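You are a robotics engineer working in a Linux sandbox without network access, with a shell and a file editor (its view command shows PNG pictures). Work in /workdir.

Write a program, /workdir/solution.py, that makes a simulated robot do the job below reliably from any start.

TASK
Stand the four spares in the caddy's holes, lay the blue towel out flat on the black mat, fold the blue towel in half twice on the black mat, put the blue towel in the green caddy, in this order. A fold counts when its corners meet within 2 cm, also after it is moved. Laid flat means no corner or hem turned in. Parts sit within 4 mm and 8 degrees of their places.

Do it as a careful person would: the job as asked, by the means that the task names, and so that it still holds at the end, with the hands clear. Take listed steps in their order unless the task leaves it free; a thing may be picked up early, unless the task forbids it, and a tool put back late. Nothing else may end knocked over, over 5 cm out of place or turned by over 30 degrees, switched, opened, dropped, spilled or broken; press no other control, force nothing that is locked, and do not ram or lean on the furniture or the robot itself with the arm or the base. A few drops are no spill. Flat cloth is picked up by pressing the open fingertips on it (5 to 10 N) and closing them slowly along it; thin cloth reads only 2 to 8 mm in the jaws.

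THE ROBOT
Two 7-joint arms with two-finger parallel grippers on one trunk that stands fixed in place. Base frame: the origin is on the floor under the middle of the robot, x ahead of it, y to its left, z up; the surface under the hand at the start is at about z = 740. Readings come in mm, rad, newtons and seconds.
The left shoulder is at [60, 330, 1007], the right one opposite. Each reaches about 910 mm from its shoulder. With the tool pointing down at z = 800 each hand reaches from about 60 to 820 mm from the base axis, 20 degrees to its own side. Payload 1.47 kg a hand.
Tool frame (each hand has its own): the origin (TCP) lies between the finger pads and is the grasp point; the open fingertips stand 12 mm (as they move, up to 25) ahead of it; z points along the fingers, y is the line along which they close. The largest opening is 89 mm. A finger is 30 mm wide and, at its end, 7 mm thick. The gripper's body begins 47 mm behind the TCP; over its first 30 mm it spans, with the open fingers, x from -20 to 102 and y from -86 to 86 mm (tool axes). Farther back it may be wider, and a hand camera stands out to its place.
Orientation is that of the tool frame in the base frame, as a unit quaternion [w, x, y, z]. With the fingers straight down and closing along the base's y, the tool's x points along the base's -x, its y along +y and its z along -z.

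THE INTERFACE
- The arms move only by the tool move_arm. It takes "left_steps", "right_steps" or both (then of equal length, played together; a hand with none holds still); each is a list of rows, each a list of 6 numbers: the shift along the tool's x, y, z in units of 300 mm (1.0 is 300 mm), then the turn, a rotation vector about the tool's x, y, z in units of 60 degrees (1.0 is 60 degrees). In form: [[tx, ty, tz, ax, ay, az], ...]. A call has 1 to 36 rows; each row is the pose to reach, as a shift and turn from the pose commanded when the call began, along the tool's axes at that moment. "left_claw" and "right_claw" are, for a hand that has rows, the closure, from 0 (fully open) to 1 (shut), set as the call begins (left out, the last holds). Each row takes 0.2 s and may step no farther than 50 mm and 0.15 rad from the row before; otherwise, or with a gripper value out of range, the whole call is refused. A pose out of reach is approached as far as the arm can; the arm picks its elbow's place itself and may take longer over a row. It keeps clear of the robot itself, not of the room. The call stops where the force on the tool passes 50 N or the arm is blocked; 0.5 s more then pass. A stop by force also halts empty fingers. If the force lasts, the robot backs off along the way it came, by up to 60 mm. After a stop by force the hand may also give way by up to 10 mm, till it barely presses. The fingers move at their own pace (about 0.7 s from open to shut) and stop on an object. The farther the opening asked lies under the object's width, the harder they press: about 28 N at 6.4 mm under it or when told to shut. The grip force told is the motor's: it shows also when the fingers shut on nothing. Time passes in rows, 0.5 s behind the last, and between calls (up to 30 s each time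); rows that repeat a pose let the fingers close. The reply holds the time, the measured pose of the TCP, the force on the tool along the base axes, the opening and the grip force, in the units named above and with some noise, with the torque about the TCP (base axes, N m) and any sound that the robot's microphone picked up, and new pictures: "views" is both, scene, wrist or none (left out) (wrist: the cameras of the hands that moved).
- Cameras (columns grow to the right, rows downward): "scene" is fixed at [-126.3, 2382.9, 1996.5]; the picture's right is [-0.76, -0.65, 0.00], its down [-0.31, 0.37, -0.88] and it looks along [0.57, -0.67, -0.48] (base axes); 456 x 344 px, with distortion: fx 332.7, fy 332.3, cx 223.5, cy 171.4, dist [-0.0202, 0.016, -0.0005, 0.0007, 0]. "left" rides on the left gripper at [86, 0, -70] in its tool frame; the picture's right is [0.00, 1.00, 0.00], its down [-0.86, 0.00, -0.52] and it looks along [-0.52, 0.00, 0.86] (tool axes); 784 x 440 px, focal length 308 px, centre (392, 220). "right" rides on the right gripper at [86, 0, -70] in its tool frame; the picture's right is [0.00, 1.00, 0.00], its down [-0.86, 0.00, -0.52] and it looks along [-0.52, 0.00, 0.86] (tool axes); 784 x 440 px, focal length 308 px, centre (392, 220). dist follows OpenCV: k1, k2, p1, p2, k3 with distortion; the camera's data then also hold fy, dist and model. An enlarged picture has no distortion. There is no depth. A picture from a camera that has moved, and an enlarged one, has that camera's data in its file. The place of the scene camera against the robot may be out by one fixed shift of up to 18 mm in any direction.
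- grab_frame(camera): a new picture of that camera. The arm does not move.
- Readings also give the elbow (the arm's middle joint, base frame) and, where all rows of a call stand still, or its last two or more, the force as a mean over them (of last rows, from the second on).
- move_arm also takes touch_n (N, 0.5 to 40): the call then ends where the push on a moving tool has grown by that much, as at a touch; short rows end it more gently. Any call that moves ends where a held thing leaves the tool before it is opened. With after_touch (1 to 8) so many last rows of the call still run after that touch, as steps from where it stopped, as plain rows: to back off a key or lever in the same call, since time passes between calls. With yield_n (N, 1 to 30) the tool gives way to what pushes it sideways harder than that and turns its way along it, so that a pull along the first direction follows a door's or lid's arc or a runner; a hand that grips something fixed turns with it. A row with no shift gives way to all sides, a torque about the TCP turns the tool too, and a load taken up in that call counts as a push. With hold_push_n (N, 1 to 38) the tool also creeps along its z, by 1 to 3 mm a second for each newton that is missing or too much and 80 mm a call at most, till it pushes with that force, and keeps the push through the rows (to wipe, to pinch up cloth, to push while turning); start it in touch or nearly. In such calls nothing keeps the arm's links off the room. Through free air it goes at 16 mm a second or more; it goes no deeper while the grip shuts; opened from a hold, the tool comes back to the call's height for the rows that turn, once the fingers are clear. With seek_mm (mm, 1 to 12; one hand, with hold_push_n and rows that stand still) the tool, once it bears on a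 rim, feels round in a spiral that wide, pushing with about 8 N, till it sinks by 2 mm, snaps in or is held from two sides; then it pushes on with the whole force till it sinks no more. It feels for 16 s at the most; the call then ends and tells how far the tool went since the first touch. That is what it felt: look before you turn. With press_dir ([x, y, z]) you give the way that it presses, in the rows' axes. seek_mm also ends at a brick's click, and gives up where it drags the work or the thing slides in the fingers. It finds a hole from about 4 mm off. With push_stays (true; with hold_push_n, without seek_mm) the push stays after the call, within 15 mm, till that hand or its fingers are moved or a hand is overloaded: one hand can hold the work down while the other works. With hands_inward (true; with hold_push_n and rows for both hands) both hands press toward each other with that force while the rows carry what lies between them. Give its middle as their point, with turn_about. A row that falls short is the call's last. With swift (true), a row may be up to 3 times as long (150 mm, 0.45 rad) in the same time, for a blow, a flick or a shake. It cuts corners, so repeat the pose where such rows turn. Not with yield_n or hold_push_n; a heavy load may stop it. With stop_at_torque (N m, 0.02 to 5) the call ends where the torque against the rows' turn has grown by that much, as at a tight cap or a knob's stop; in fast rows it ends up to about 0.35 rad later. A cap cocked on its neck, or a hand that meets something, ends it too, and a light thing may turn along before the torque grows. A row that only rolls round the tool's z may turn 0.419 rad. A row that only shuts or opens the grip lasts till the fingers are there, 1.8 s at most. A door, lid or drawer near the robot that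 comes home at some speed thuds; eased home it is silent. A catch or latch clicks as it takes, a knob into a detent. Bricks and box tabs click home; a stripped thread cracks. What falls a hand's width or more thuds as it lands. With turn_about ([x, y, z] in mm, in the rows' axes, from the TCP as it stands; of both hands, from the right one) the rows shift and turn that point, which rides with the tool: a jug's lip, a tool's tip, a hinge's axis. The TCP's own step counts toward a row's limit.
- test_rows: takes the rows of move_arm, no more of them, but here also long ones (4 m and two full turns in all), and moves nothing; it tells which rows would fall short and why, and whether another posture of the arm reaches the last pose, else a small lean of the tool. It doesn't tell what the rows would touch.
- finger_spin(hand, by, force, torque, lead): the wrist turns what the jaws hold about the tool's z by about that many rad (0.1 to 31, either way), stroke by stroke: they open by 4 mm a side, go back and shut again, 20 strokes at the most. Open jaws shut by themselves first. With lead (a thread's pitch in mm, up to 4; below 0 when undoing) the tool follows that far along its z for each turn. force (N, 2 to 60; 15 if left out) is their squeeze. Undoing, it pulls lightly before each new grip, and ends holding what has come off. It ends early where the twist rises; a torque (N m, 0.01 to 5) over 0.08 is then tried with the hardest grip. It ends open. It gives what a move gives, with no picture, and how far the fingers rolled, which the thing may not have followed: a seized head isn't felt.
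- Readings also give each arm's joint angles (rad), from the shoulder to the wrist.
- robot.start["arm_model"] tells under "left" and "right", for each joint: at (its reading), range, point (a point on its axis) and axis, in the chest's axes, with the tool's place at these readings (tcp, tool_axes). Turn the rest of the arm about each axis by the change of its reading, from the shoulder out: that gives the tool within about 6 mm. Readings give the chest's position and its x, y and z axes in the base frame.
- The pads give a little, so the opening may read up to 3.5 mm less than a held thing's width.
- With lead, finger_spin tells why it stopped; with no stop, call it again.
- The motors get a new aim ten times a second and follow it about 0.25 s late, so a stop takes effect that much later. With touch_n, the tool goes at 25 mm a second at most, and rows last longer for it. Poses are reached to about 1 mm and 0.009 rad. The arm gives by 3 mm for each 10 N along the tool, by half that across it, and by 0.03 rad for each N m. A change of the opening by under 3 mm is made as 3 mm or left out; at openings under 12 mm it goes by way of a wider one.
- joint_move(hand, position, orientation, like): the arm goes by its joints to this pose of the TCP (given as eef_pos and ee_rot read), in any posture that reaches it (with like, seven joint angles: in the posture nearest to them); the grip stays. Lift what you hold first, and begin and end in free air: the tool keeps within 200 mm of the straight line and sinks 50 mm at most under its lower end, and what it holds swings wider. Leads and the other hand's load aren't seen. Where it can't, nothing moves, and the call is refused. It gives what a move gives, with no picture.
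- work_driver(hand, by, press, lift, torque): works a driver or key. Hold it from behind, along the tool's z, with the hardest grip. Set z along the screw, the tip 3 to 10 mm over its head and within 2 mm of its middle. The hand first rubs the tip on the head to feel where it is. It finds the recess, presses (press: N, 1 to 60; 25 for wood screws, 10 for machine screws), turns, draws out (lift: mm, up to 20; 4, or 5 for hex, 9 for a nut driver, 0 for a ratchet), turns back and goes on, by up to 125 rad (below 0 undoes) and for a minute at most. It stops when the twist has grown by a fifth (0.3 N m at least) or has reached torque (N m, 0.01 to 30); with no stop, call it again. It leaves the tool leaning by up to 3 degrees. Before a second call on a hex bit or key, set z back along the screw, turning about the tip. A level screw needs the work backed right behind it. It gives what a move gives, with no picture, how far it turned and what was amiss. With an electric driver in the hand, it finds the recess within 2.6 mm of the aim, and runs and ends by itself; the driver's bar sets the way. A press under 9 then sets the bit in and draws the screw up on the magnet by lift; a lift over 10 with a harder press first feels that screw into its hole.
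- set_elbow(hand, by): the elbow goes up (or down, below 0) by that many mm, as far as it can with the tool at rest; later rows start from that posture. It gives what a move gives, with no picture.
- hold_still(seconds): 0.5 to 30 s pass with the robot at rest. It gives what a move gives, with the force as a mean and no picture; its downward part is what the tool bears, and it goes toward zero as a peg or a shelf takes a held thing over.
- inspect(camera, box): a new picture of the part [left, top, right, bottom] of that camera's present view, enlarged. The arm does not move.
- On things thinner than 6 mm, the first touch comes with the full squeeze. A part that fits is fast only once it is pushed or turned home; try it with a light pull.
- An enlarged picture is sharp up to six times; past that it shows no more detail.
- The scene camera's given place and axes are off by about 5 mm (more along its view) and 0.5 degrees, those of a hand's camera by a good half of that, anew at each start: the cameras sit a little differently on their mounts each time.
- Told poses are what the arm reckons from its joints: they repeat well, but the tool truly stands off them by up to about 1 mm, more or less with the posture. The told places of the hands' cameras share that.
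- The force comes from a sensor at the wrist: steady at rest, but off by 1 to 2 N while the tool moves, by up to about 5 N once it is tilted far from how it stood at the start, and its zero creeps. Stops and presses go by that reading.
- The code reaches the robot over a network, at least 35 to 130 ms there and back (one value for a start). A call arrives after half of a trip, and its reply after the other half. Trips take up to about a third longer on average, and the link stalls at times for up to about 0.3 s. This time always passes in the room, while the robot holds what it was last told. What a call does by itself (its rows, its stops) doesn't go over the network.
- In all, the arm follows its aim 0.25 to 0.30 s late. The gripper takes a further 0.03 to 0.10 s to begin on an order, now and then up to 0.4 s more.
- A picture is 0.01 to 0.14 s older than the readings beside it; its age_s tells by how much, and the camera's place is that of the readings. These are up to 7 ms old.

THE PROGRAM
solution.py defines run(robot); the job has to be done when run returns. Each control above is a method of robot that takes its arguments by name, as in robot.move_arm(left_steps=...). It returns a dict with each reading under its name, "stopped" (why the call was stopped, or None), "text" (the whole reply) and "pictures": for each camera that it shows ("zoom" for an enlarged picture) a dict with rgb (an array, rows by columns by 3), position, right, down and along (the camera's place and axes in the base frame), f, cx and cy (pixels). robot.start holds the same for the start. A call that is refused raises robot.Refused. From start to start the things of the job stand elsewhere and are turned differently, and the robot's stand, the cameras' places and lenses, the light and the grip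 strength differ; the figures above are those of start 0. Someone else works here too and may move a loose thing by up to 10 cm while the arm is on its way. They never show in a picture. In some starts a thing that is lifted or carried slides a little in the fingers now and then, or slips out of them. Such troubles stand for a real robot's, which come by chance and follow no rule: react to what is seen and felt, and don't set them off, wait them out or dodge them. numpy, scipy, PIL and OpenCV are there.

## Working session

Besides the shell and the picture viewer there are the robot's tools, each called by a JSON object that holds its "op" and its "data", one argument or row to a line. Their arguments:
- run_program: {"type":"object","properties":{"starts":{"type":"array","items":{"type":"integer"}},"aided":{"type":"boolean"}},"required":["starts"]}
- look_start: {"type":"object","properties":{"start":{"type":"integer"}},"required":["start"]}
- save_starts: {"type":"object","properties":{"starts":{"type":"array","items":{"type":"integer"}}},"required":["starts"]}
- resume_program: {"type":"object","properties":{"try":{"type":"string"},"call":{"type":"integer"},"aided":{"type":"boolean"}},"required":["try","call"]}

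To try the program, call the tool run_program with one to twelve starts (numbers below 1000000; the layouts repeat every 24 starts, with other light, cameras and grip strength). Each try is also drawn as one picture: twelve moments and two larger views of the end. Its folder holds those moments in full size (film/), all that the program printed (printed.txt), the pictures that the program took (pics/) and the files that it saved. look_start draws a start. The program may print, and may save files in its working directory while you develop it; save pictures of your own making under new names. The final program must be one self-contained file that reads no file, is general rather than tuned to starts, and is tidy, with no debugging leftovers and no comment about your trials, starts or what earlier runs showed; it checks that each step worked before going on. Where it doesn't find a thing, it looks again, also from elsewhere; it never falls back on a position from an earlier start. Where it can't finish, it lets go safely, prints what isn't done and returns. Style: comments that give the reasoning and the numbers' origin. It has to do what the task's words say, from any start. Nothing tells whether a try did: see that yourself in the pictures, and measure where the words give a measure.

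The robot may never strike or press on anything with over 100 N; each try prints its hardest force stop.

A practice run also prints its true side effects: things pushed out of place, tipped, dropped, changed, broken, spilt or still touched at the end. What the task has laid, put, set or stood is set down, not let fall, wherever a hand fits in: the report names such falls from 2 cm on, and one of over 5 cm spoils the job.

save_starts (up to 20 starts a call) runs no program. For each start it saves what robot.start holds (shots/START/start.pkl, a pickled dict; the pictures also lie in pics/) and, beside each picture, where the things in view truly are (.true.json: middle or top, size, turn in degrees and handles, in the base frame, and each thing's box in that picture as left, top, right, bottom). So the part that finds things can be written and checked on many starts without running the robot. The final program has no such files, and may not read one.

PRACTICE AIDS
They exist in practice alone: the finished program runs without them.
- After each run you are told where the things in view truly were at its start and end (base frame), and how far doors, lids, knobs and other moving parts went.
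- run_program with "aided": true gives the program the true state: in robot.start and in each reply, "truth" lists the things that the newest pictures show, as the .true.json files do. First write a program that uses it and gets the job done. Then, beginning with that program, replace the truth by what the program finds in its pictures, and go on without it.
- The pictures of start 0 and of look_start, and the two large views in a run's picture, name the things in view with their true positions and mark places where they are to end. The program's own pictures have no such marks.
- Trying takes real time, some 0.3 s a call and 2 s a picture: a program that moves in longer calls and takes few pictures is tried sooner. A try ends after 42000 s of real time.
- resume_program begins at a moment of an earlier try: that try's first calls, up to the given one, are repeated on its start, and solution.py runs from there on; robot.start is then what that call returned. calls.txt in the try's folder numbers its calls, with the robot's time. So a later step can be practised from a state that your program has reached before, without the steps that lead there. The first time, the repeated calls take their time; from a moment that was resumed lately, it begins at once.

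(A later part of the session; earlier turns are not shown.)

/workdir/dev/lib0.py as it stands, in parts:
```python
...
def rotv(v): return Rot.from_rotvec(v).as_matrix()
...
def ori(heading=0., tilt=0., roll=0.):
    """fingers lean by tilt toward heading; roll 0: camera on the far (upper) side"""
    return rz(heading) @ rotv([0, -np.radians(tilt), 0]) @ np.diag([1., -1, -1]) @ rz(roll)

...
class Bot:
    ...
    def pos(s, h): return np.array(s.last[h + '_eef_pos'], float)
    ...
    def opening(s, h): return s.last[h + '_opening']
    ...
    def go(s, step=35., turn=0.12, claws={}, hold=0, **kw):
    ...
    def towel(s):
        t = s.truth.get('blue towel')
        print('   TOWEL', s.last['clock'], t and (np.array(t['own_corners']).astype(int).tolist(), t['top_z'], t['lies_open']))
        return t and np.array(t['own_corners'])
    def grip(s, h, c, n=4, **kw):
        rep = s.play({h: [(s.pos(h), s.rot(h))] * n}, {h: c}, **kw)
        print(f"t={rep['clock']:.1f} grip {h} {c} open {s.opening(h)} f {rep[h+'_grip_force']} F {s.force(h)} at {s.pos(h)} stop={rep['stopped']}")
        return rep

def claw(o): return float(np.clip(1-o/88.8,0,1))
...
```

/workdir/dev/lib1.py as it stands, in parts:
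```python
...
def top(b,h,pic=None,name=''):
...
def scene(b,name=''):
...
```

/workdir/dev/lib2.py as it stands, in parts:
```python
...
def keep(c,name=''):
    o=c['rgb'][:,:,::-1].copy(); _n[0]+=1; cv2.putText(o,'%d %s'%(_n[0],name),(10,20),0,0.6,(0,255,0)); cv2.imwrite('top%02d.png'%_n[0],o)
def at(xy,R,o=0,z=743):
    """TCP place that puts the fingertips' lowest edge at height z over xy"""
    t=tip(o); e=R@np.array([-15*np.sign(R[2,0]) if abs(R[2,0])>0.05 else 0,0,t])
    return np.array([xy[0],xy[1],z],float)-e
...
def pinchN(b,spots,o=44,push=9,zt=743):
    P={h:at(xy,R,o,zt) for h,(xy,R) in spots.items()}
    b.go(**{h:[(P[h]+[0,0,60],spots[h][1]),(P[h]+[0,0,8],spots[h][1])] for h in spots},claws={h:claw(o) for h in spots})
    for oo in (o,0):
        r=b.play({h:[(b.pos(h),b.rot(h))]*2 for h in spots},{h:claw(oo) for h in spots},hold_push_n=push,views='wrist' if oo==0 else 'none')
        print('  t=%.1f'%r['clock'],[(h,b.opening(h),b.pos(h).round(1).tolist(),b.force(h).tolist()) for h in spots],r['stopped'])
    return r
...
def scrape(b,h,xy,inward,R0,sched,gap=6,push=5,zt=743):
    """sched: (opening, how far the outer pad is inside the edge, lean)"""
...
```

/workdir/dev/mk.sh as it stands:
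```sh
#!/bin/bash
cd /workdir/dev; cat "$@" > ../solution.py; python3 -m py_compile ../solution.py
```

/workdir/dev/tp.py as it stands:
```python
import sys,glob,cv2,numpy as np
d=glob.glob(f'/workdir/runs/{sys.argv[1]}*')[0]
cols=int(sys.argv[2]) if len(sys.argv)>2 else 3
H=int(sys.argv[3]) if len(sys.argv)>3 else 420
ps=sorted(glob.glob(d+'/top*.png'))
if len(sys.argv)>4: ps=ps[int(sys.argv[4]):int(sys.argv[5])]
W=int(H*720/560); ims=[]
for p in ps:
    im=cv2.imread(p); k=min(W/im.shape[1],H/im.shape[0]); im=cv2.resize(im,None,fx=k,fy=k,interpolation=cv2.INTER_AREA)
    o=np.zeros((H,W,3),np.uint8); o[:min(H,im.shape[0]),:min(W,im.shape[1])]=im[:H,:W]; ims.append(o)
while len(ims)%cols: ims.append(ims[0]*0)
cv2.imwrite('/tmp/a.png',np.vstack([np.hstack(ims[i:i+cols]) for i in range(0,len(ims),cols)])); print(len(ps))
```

{"op": "resume_program", "data": {
  "try": "026_start0",
  "call": 204,
  "aided": true
}}

```text
start 0: the program ran to its end; ended at 458 s after 13 calls; force stops 0; side effects: shop towel is still touched; picture: runs/030_start0/film.png
truly, at the start (base frame, mm): grease pot middle [671.0, -43.0, 770.0], turned -97.0 degrees; oil phial middle [623.0, -106.0, 785.0], turned -69.0 degrees; plug carton middle [727.0, -104.0, 780.0], turned -80.0 degrees; tube spanner middle [583.0, -192.0, 778.0], turned -89.0 degrees; blue towel middle [727.0, 218.0, 759.0], its own corners [[699.0, 221.0, 741.0], [672.0, 152.0, 765.0], [665.0, 182.0, 772.0], [830.0, 277.0, 741.0]], 23% lying open; black mat top [690.0, -85.0, 743.0], turned -90.0 degrees; green caddy top [648.0, -405.0, 744.0], turned -90.0 degrees; green caddy middle [675.0, -405.0, 757.0], turned -90.0 degrees
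truly, at the end (base frame, mm): grease pot middle [793.0, -340.0, 771.0], turned -102.0 degrees; blue towel middle [655.0, -79.0, 752.0], its own corners [[704.0, 98.0, 749.0], [697.0, 76.0, 747.0], [701.0, -230.0, 799.0], [665.0, -237.0, 754.0]], 46% lying open; black mat top [690.0, -85.0, 743.0], turned -90.0 degrees; green caddy top [647.0, -406.0, 744.0], turned -90.0 degrees; green caddy middle [674.0, -405.0, 757.0], turned -90.0 degrees
[ 0.   0.1 -1. ]
t=450.6 right at [ 649.7 -249.7  768.3] err [-0.3 -0.2  5.3] 0.1deg open 47.6 F [-0.9  0.   0.5] q [0.02, 0.67, 0.1, 1.7, 0.06, 0.76, 0.05] stop=stopped in row 3 (right hand): the force on the tool changed by as much as was asked; the 
[-0.3 -0.3 -1.2] [-5.3 -1.4  6.6]
  t=452.9 38.7 [ 0.9 -1.4 -0.7] [-1.5, -3.5, 3.5] None
   TOWEL 452.9 ([[704, 98, 749], [697, 76, 747], [711, -265, 750], [713, -259, 744]], 759.0, 0.5)
  t=453.7 28.3 [-0.1  1.4 -0.6] [-0.5, -3.1, 2.6] None
   TOWEL 453.7 ([[704, 98, 749], [697, 76, 747], [706, -262, 754], [709, -257, 744]], 759.0, 0.49)
  t=455.1 14.0 [-0.7  1.3 -0.8] [-0.7, -2.0, 2.5] None
   TOWEL 455.1 ([[704, 98, 749], [697, 76, 747], [701, -254, 749], [706, -250, 744]], 765.0, 0.48)
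  t=456.4 2.3 [4.4 1.1 6.4] [2.3, -1.2, 9.0] None
   TOWEL 456.4 ([[704, 98, 749], [697, 76, 747], [701, -244, 754], [701, -246, 744]], 769.0, 0.47)
t=457.9 right at [ 646.  -216.3  821.9] err [-4.  -1.3 -8.1] 1.0deg open 2.3 F [-0.4  0.  -0.5] q [0.15, 0.6, 0.05, 1.64, -0.04, 0.92, 0.22] stop=None
2.3
   TOWEL 457.9 ([[704, 98, 749], [697, 76, 747], [701, -230, 799], [665, -237, 754]], 805.0, 0.46)
real 29.194608449935913
```

```bash
cd /workdir/dev; python3 tp.py 030 3 400
```

```text
5
```

View /tmp/a.png

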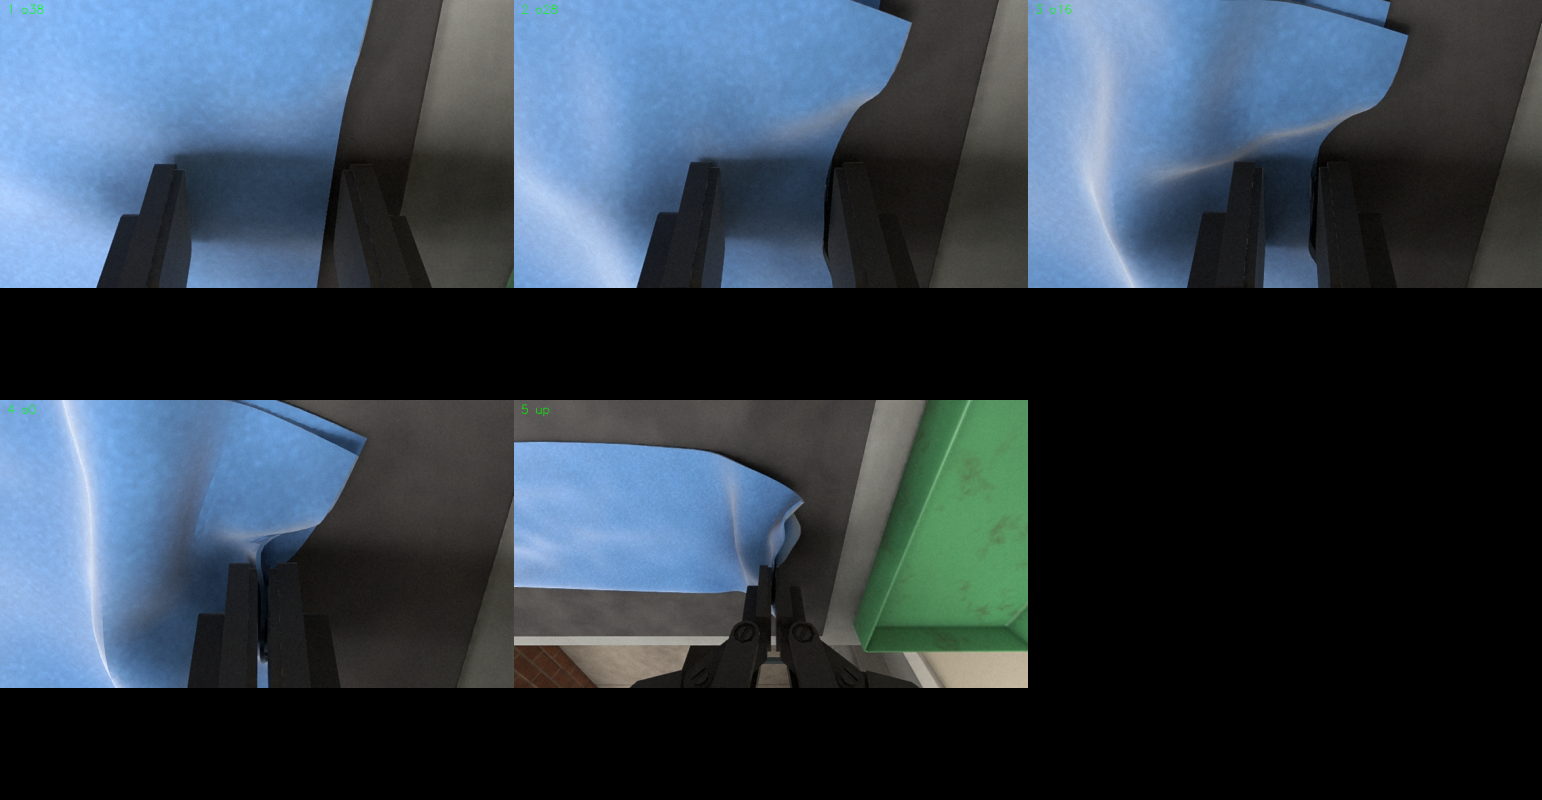

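```bash
cd /workdir/dev; cat > e23.py <<'E'
def run(robot):
    b=Bot(robot); t0=time.time()
    b.go(left=((520,330,1100),ori(0,31)))
    R=ori(0,0)
    scrape(b,'right',(650,-263),(0,1),R,[(86,-6,4),(64,8,4),(44,20,4),(24,30,5),(0,40,6)])
    r=b.go(right=((650,-215,830),R),hold=2,views='wrist'); keep(r['pictures']['right'],'up'); print(b.opening('right')); b.towel()
    r=b.go(right=((650,-120,900),R),hold=2,views='wrist'); keep(r['pictures']['right'],'up'); print(b.opening('right')); b.towel()
    print('real',time.time()-t0)
E
./mk.sh lib0.py lib1.py lib2.py e23.py
```

```text
(no output)
```

{"op": "resume_program", "data": {
  "try": "026_start0",
  "call": 204,
  "aided": true
}}

```text
start 0: the program ran to its end; ended at 459 s after 14 calls; force stops 0; side effects: shop towel is still touched; picture: runs/031_start0/film.png
truly, at the start (base frame, mm): grease pot middle [671.0, -43.0, 770.0], turned -97.0 degrees; oil phial middle [623.0, -106.0, 785.0], turned -69.0 degrees; plug carton middle [727.0, -104.0, 780.0], turned -80.0 degrees; tube spanner middle [583.0, -192.0, 778.0], turned -89.0 degrees; blue towel middle [727.0, 218.0, 759.0], its own corners [[699.0, 221.0, 741.0], [672.0, 152.0, 765.0], [665.0, 182.0, 772.0], [830.0, 277.0, 741.0]], 23% lying open; black mat top [690.0, -85.0, 743.0], turned -90.0 degrees; green caddy top [648.0, -405.0, 744.0], turned -90.0 degrees; green caddy middle [675.0, -405.0, 757.0], turned -90.0 degrees
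truly, at the end (base frame, mm): blue towel middle [655.0, -69.0, 794.0], its own corners [[704.0, 69.0, 749.0], [697.0, 47.0, 747.0], [689.0, -154.0, 873.0], [693.0, -150.0, 876.0]], 28% lying open; black mat top [690.0, -85.0, 743.0], turned -90.0 degrees; green caddy top [647.0, -406.0, 744.0], turned -90.0 degrees; green caddy middle [674.0, -405.0, 757.0], turned -90.0 degrees
[ 0.   0.1 -1. ]
t=450.6 right at [ 649.8 -227.1  758.9] err [-0.2 -0.1  5.3] 0.2deg open 86.1 F [-1.   0.2  0.9] q [0.06, 0.7, 0.11, 1.69, -0.0, 0.75, 0.15] stop=stopped in row 3 (right hand): the force on the tool changed by as much as was asked; the 
[-0.5 -0.5 -1.5] [-2.2 -0.7  3.9]
  t=452.3 64.0 [ 0.8 -0.8 -0.7] [-1.0, -1.6, 2.3] None
   TOWEL 452.3 ([[704, 98, 749], [697, 76, 747], [709, -264, 749], [712, -258, 744]], 759.0, 0.5)
  t=453.7 43.6 [-0.6  2.5 -0.8] [-0.9, 1.1, 1.9] None
   TOWEL 453.7 ([[704, 98, 749], [697, 76, 747], [697, -264, 751], [702, -256, 744]], 769.0, 0.48)
  t=454.5 24.4 [ 0.7  0.4 -0.5] [-0.9, 1.5, 3.1] None
   TOWEL 454.5 ([[704, 89, 749], [697, 67, 747], [691, -267, 744], [697, -259, 744]], 773.0, 0.46)
  t=455.9 7.2 [0.4 2.2 2. ] [0.1, 3.7, 4.9] None
   TOWEL 455.9 ([[703, 83, 749], [696, 61, 747], [684, -258, 744], [687, -254, 744]], 776.0, 0.44)
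4.4
   TOWEL 457.3 ([[704, 69, 749], [697, 47, 747], [690, -253, 799], [692, -249, 802]], 832.0, 0.42)
4.4
   TOWEL 459.1 ([[704, 69, 749], [697, 47, 747], [689, -154, 873], [693, -150, 876]], 905.0, 0.28)
real 39.17295289039612
```

```bash
cd /workdir/dev; python3 tp.py 031 3 400
```

```text
6
```

View /tmp/a.png

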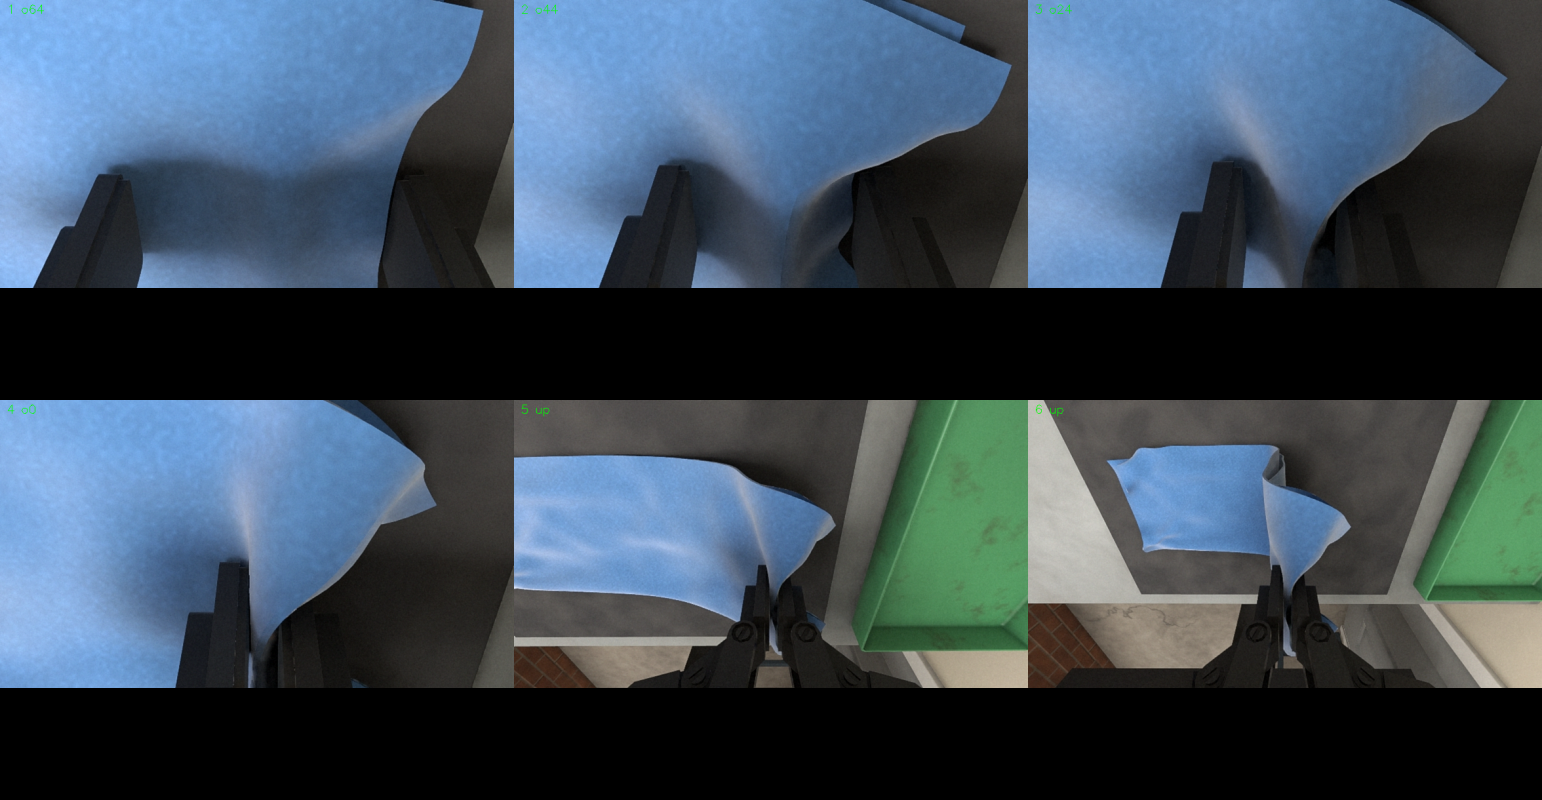

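```bash
cd /workdir/dev; tail -2 ../runs/031_start0/calls.txt; cat > e24.py <<'E'
def run(robot):
    b=Bot(robot); t0=time.time()
    R=ori(0,0)
    def T(a): return rotv([np.radians(a),0,0])@R
    r=b.go(right=[((650,-75,880),T(-5)),((650,-20,835),T(-10)),((650,18,785),T(-15))],views='wrist',hold=1); keep(r['pictures']['right'],'down'); b.towel()
    r=b.grip('right',claw(50),n=1,views='wrist'); keep(r['pictures']['right'],'open'); b.towel()
    r=b.go(right=((650,18,850),T(0)),views='wrist'); keep(r['pictures']['right'],'up'); b.towel()
    r=b.go(right=((550,-30,1000),ori(0,31)),views='wrist')
    top(b,'right',r['pictures']['right'])
    print('real',time.time()-t0)
E
./mk.sh lib0.py lib1.py lib2.py e24.py
```

```text
217 457.3 s move_arm
218 459.1 s move_arm
```

{"op": "resume_program", "data": {
  "try": "031_start0",
  "call": 218,
  "aided": true
}}

```text
start 0: the program ran to its end; ended at 467 s after 4 calls; force stops 0; side effects: none; picture: runs/032_start0/film.png
truly, at the start (base frame, mm): grease pot middle [671.0, -43.0, 770.0], turned -97.0 degrees; oil phial middle [623.0, -106.0, 785.0], turned -69.0 degrees; plug carton middle [727.0, -104.0, 780.0], turned -80.0 degrees; tube spanner middle [583.0, -192.0, 778.0], turned -89.0 degrees; blue towel middle [727.0, 218.0, 759.0], its own corners [[699.0, 221.0, 741.0], [672.0, 152.0, 765.0], [665.0, 182.0, 772.0], [830.0, 277.0, 741.0]], 23% lying open; black mat top [690.0, -85.0, 743.0], turned -90.0 degrees; green caddy top [648.0, -405.0, 744.0], turned -90.0 degrees; green caddy middle [675.0, -405.0, 757.0], turned -90.0 degrees
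truly, at the end (base frame, mm): grease pot middle [793.0, -340.0, 771.0], turned -102.0 degrees; oil phial middle [793.0, -391.0, 786.0], turned -77.0 degrees; plug carton middle [794.0, -434.0, 781.0], turned -90.0 degrees; blue towel middle [655.0, -20.0, 750.0], its own corners [[704.0, 69.0, 749.0], [697.0, 47.0, 748.0], [709.0, -19.0, 753.0], [703.0, -19.0, 752.0]], 24% lying open; black mat top [690.0, -85.0, 743.0], turned -90.0 degrees; green caddy top [647.0, -406.0, 744.0], turned -90.0 degrees
   TOWEL 461.5 ([[704, 69, 749], [697, 47, 747], [691, -22, 769], [694, -17, 770]], 790.0, 0.24)
t=462.7 grip right 0.4369369369369369 open 50.1 f 0.0 F [-0.2  0.  -0.4] at [650.3  18.3 784.5] stop=None
   TOWEL 462.7 ([[704, 69, 749], [697, 47, 748], [709, -19, 753], [703, -19, 752]], 773.0, 0.24)
   TOWEL 464.7 ([[704, 69, 749], [697, 47, 748], [709, -19, 753], [703, -19, 752]], 773.0, 0.24)
   TOWEL 466.7 ([[704, 69, 749], [697, 47, 748], [709, -19, 753], [703, -19, 752]], 773.0, 0.24)
  outline [[703, 65], [590, 60], [590, -100], [695, -109], [720, -104], [722, 23], [705, 44]] side 147
real 20.767742156982422
```

```bash
cd /workdir/dev; python3 tp.py 032 2 500
```

```text
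4
```

View /tmp/a.png

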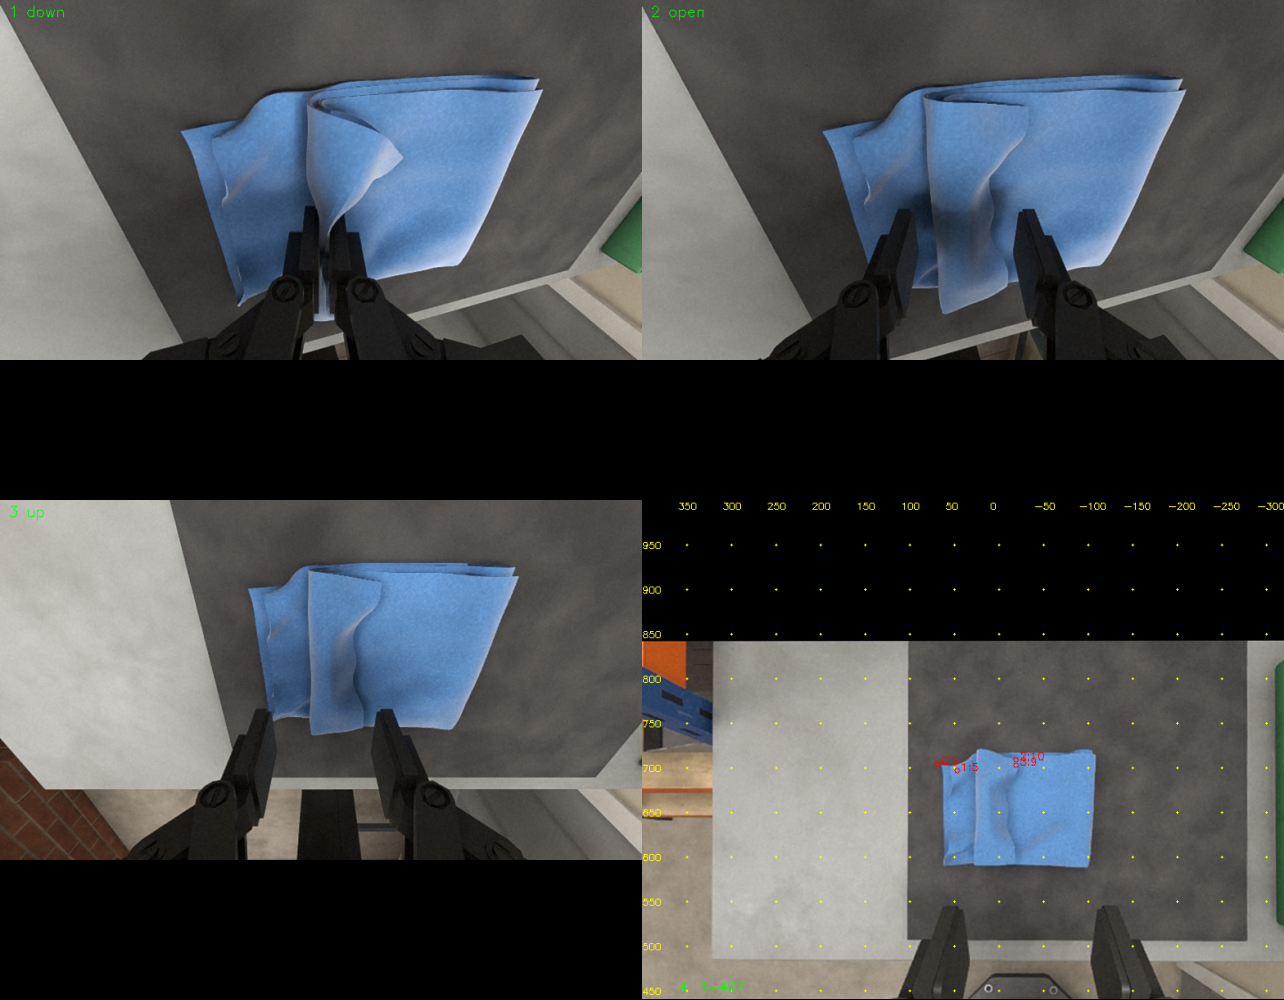

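```bash
cd /workdir/dev; cat > e25.py <<'E'
def run(robot):
    b=Bot(robot); t0=time.time()
    R=ori(15,10)
    a=at([650,-55],R,z=754); e=at([650,85],R,z=754)
    b.go(right=[(a+[0,0,50],R),(a,R)],claws={'right':1},hold=1)
    for k in (0.45,0.7,1):
        r=b.go(right=(a+(e-a)*k,R),step=15,views='wrist'); keep(r['pictures']['right'],'%.1f'%k); b.towel()
    r=b.go(right=[(e+[0,0,50],R),((550,-30,1000),ori(0,31))],views='wrist',claws={'right':1})
    top(b,'right',r['pictures']['right'])
    print('real',time.time()-t0)
E
./mk.sh lib0.py lib1.py lib2.py e25.py
```

```text
(no output)
```

{"op": "resume_program", "data": {
  "try": "032_start0",
  "call": 222,
  "aided": true
}}

```text
start 0: the program ran to its end; ended at 476 s after 5 calls; force stops 0; side effects: none; picture: runs/033_start0/film.png
truly, at the start (base frame, mm): grease pot middle [671.0, -43.0, 770.0], turned -97.0 degrees; oil phial middle [623.0, -106.0, 785.0], turned -69.0 degrees; plug carton middle [727.0, -104.0, 780.0], turned -80.0 degrees; tube spanner middle [583.0, -192.0, 778.0], turned -89.0 degrees; blue towel middle [727.0, 218.0, 759.0], its own corners [[699.0, 221.0, 741.0], [672.0, 152.0, 765.0], [665.0, 182.0, 772.0], [830.0, 277.0, 741.0]], 23% lying open; black mat top [690.0, -85.0, 743.0], turned -90.0 degrees; green caddy top [648.0, -405.0, 744.0], turned -90.0 degrees; green caddy middle [675.0, -405.0, 757.0], turned -90.0 degrees
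truly, at the end (base frame, mm): grease pot middle [793.0, -340.0, 771.0], turned -102.0 degrees; oil phial middle [793.0, -391.0, 786.0], turned -77.0 degrees; plug carton middle [794.0, -434.0, 781.0], turned -90.0 degrees; blue towel middle [655.0, -17.0, 750.0], its own corners [[704.0, 69.0, 749.0], [698.0, 49.0, 747.0], [703.0, 57.0, 792.0], [701.0, -16.0, 753.0]], 24% lying open; black mat top [690.0, -85.0, 743.0], turned -90.0 degrees; green caddy top [647.0, -406.0, 744.0], turned -90.0 degrees
   TOWEL 471.4 ([[704, 69, 749], [697, 47, 748], [705, -3, 772], [699, -6, 771]], 780.0, 0.24)
   TOWEL 472.6 ([[704, 69, 749], [698, 49, 747], [704, 46, 790], [698, -11, 770]], 792.0, 0.24)
   TOWEL 473.8 ([[704, 69, 749], [698, 49, 747], [703, 57, 792], [701, -16, 753]], 792.0, 0.24)
   TOWEL 476.2 ([[704, 69, 749], [698, 49, 747], [703, 57, 792], [701, -16, 753]], 792.0, 0.24)
  outline [[716, -108], [722, -97], [717, 63], [592, 62], [588, -98]] side 148
real 20.772250652313232
```

```bash
cd /workdir/dev; python3 tp.py 033 2 500
```

```text
4
```

View /tmp/a.png

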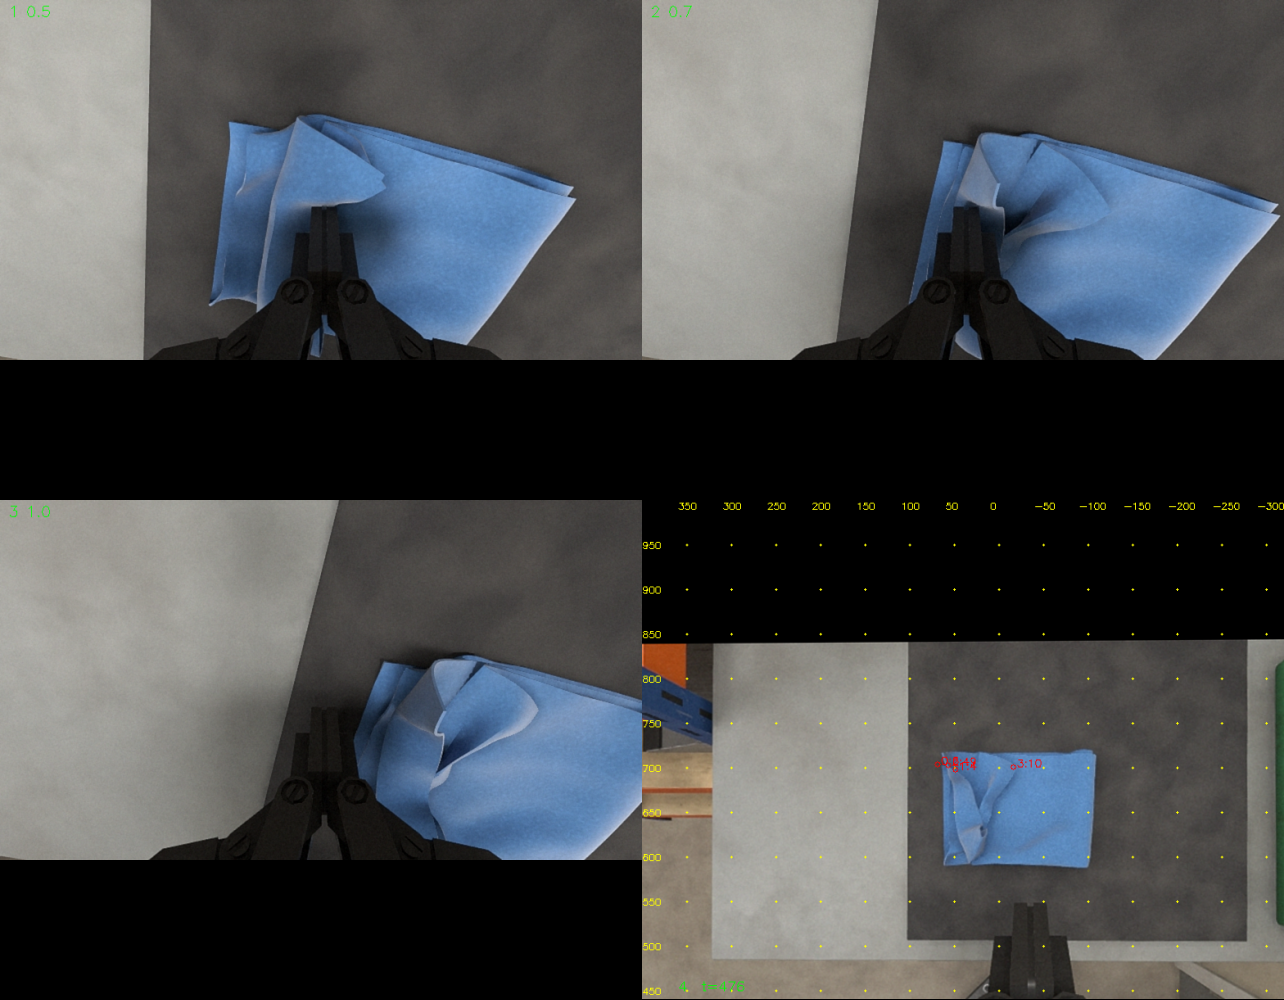

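```bash
cd /workdir/dev; cat > e26.py <<'E'
def run(robot):
    b=Bot(robot); t0=time.time()
    b.go(left=((520,330,1100),ori(0,31)))
    R=ori(0,0)
    r=pinchN(b,{'right':((604,-85),R)},o=64,push=9); keep(r['pictures']['right'],'pinched'); b.towel()
    r=b.go(right=((604,-85,815),R),hold=1,views='wrist'); keep(r['pictures']['right'],'up'); print(b.opening('right')); b.towel()
    r=b.go(right=((604,-85,880),R),hold=1,views='wrist'); keep(r['pictures']['right'],'up'); print(b.opening('right')); scene(b,'up')
    r=b.go(right=((604,-85,1000),R),hold=2,views='wrist'); keep(r['pictures']['right'],'up'); print(b.opening('right'))
    scene(b,'up')
    print('real',time.time()-t0)
E
./mk.sh lib0.py lib1.py lib2.py e26.py
```

```text
(no output)
```

{"op": "resume_program", "data": {
  "try": "026_start0",
  "call": 204,
  "aided": true
}}

```text
start 0: the program ran to its end; ended at 457 s after 9 calls; force stops 0; side effects: shop towel is still touched; picture: runs/034_start0/film.png
truly, at the start (base frame, mm): grease pot middle [671.0, -43.0, 770.0], turned -97.0 degrees; oil phial middle [623.0, -106.0, 785.0], turned -69.0 degrees; plug carton middle [727.0, -104.0, 780.0], turned -80.0 degrees; tube spanner middle [583.0, -192.0, 778.0], turned -89.0 degrees; blue towel middle [727.0, 218.0, 759.0], its own corners [[699.0, 221.0, 741.0], [672.0, 152.0, 765.0], [665.0, 182.0, 772.0], [830.0, 277.0, 741.0]], 23% lying open; black mat top [690.0, -85.0, 743.0], turned -90.0 degrees; green caddy top [648.0, -405.0, 744.0], turned -90.0 degrees; green caddy middle [675.0, -405.0, 757.0], turned -90.0 degrees
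truly, at the end (base frame, mm): grease pot middle [793.0, -340.0, 771.0], turned -102.0 degrees; oil phial middle [793.0, -391.0, 786.0], turned -77.0 degrees; plug carton middle [794.0, -434.0, 781.0], turned -90.0 degrees; tube spanner middle [794.0, -473.0, 779.0], turned -108.0 degrees; blue towel middle [611.0, -84.0, 885.0], its own corners [[594.0, -42.0, 767.0], [629.0, -60.0, 810.0], [649.0, -106.0, 804.0], [582.0, -95.0, 782.0]], 12% lying open; black mat top [690.0, -85.0, 743.0], turned -90.0 degrees; green caddy top [647.0, -406.0, 744.0], turned -90.0 degrees; green caddy middle [674.0, -405.0, 757.0], turned -90.0 degrees
  t=449.9 [('right', 63.6, [603.2, -84.9, 766.7], [-0.3, -0.2, -0.3])] None
  t=452.3 [('right', 8.5, [606.9, -84.4, 769.3], [-0.1, -1.2, 9.6])] None
   TOWEL 452.3 ([[699, 97, 749], [693, 70, 746], [688, -248, 750], [691, -253, 744]], 767.0, 0.45)
t=453.5 right at [600.8 -85.3 807.6] err [-3.2 -0.3 -7.4] 0.5deg open 2.9 F [-0.3  0.  -0.4] q [0.25, 0.61, 0.21, 1.67, -0.16, 0.88, 0.52] stop=None
2.9
   TOWEL 453.5 ([[694, 89, 749], [687, 58, 746], [688, -239, 750], [690, -245, 744]], 799.0, 0.44)
2.9
   TOWEL 454.9 ([[666, 52, 748], [660, 21, 746], [672, -191, 752], [672, -200, 744]], 871.0, 0.29)
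2.9
   TOWEL 456.8 ([[595, -42, 767], [630, -60, 810], [650, -106, 804], [582, -96, 782]], 991.0, 0.12)
real 48.95884132385254
```

```bash
cd /workdir/dev; python3 tp.py 034 3 420
```

```text
6
```

View /tmp/a.png

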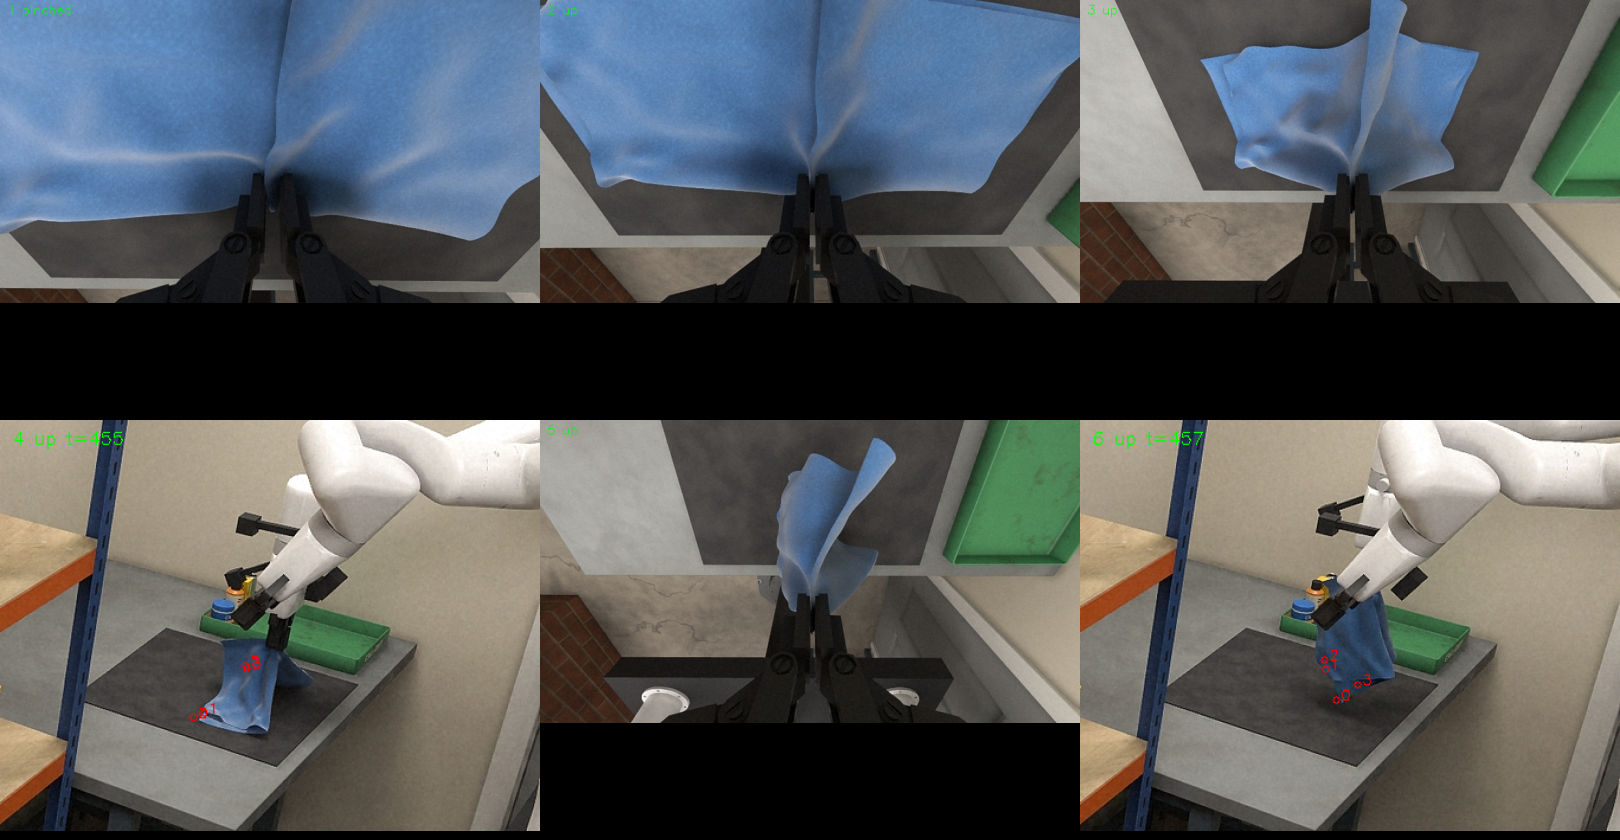

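```bash
cd /workdir/dev; cat > e27.py <<'E'
def run(robot):
    b=Bot(robot); t0=time.time()
    b.go(left=((450,400,1150),ori(0,31)))
    R=ori(0,0)
    r=pinchN(b,{'right':((593,-85),R)},o=84,push=9); keep(r['pictures']['right'],'pinched'); b.towel()
    r=b.go(right=((593,-85,800),R),hold=1,views='wrist'); keep(r['pictures']['right'],'up'); print(b.opening('right')); b.towel()
    b.go(right=((593,-85,785),R))
    r=b.grip('right',claw(55),n=1,views='wrist'); keep(r['pictures']['right'],'open'); b.towel()
    r=b.go(right=[((610,-85,780),R),((640,-85,775),R)],step=15,views='wrist'); keep(r['pictures']['right'],'moved'); b.towel()
    r=b.grip('right',1,n=1,views='wrist'); keep(r['pictures']['right'],'shut'); b.towel()
    r=b.go(right=((640,-85,970),R),hold=2,views='wrist'); keep(r['pictures']['right'],'up'); print(b.opening('right'))
    scene(b,'up')
    b.go(right=((760,-130,970),ori(0,20,-90)),hold=3)
    path=[(730,925,20),(660,865,22),(565,782,25)]
    b.go(right=[((x,-130,z),ori(0,t,-90)) for x,z,t in path],step=30)
    b.towel()
    b.grip('right',0.6,n=1)
    r=b.go(right=[(b.pos('right')+[-20,0,60],None),((550,-80,1070),ori(0,31))],views='wrist')
    top(b,'right',r['pictures']['right'])
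    print('real',time.time()-t0)
E
./mk.sh lib0.py lib1.py lib2.py e27.py
```

```text
(no output)
```

{"op": "resume_program", "data": {
  "try": "026_start0",
  "call": 204,
  "aided": true
}}

```text
start 0: the program ran to its end; ended at 480 s after 15 calls; force stops 0; side effects: none; picture: runs/035_start0/film.png
truly, at the start (base frame, mm): grease pot middle [671.0, -43.0, 770.0], turned -97.0 degrees; oil phial middle [623.0, -106.0, 785.0], turned -69.0 degrees; plug carton middle [727.0, -104.0, 780.0], turned -80.0 degrees; tube spanner middle [583.0, -192.0, 778.0], turned -89.0 degrees; blue towel middle [727.0, 218.0, 759.0], its own corners [[699.0, 221.0, 741.0], [672.0, 152.0, 765.0], [665.0, 182.0, 772.0], [830.0, 277.0, 741.0]], 23% lying open; black mat top [690.0, -85.0, 743.0], turned -90.0 degrees; green caddy top [648.0, -405.0, 744.0], turned -90.0 degrees; green caddy middle [675.0, -405.0, 757.0], turned -90.0 degrees
truly, at the end (base frame, mm): grease pot middle [793.0, -340.0, 771.0], turned -102.0 degrees; oil phial middle [793.0, -391.0, 786.0], turned -77.0 degrees; plug carton middle [794.0, -434.0, 781.0], turned -90.0 degrees; tube spanner middle [794.0, -473.0, 779.0], turned -108.0 degrees; blue towel middle [626.0, -125.0, 753.0], its own corners [[733.0, -106.0, 762.0], [699.0, -88.0, 753.0], [714.0, -107.0, 758.0], [723.0, -142.0, 747.0]], 29% lying open; black mat top [690.0, -85.0, 743.0], turned -90.0 degrees; green caddy top [647.0, -406.0, 744.0], turned -90.0 degrees
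  t=451.5 [('right', 84.0, [592.3, -85.3, 760.5], [-0.1, 0.2, 0.0])] None
  t=454.4 [('right', 8.1, [596.4, -87.3, 769.5], [0.5, -3.7, 10.1])] None
   TOWEL 454.4 ([[686, 93, 748], [687, 44, 746], [680, -240, 751], [682, -249, 744]], 775.0, 0.41)
t=456.0 right at [588.8 -83.3 793.7] err [-4.2  1.7 -6.3] 0.4deg open 3.2 F [-0.2  0.1 -0.4] q [0.26, 0.61, 0.21, 1.73, -0.16, 0.83, 0.54] stop=None
3.2
   TOWEL 456.0 ([[687, 88, 748], [684, 38, 746], [676, -232, 750], [679, -239, 744]], 796.0, 0.39)
t=457.9 grip right 0.38063063063063063 open 54.9 f 0.2 F [-0.4 -0.1 -0.6] at [593.6 -85.  785.4] stop=None
   TOWEL 457.9 ([[687, 88, 748], [684, 38, 746], [677, -235, 749], [679, -239, 744]], 792.0, 0.4)
   TOWEL 459.7 ([[684, 88, 745], [685, 39, 747], [677, -235, 749], [679, -239, 744]], 791.0, 0.38)
t=465.3 grip right 1 open 6.8 f 14.2 F [-0.4  1.1  2.5] at [640.2 -83.6 776.2] stop=None
   TOWEL 465.3 ([[675, 83, 747], [680, 35, 748], [687, -213, 748], [672, -233, 744]], 790.0, 0.37)
4.4
   TOWEL 467.4 ([[638, -29, 787], [655, -56, 821], [669, -98, 809], [641, -93, 786]], 982.0, 0.11)
   TOWEL 474.3 ([[732, -105, 761], [699, -88, 754], [712, -106, 758], [722, -141, 748]], 796.0, 0.25)
t=475.9 grip right 0.6 open 35.2 f 0.1 F [ 0.3 -0.4 -0.5] at [ 565.  -129.7  782.2] stop=None
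   TOWEL 479.6 ([[733, -106, 762], [699, -88, 753], [714, -107, 758], [723, -142, 747]], 774.0, 0.29)
  outline [[735, -109], [710, -105], [710, -90], [695, -70], [667, -52], [580, -28], [535, -105], [528, -138], [579, -189], [667, -234], [722, -143], [714, -133]] side 163
real 150.46288657188416
```

```bash
cd /workdir/dev; python3 tp.py 035 3 400
```

```text
8
```

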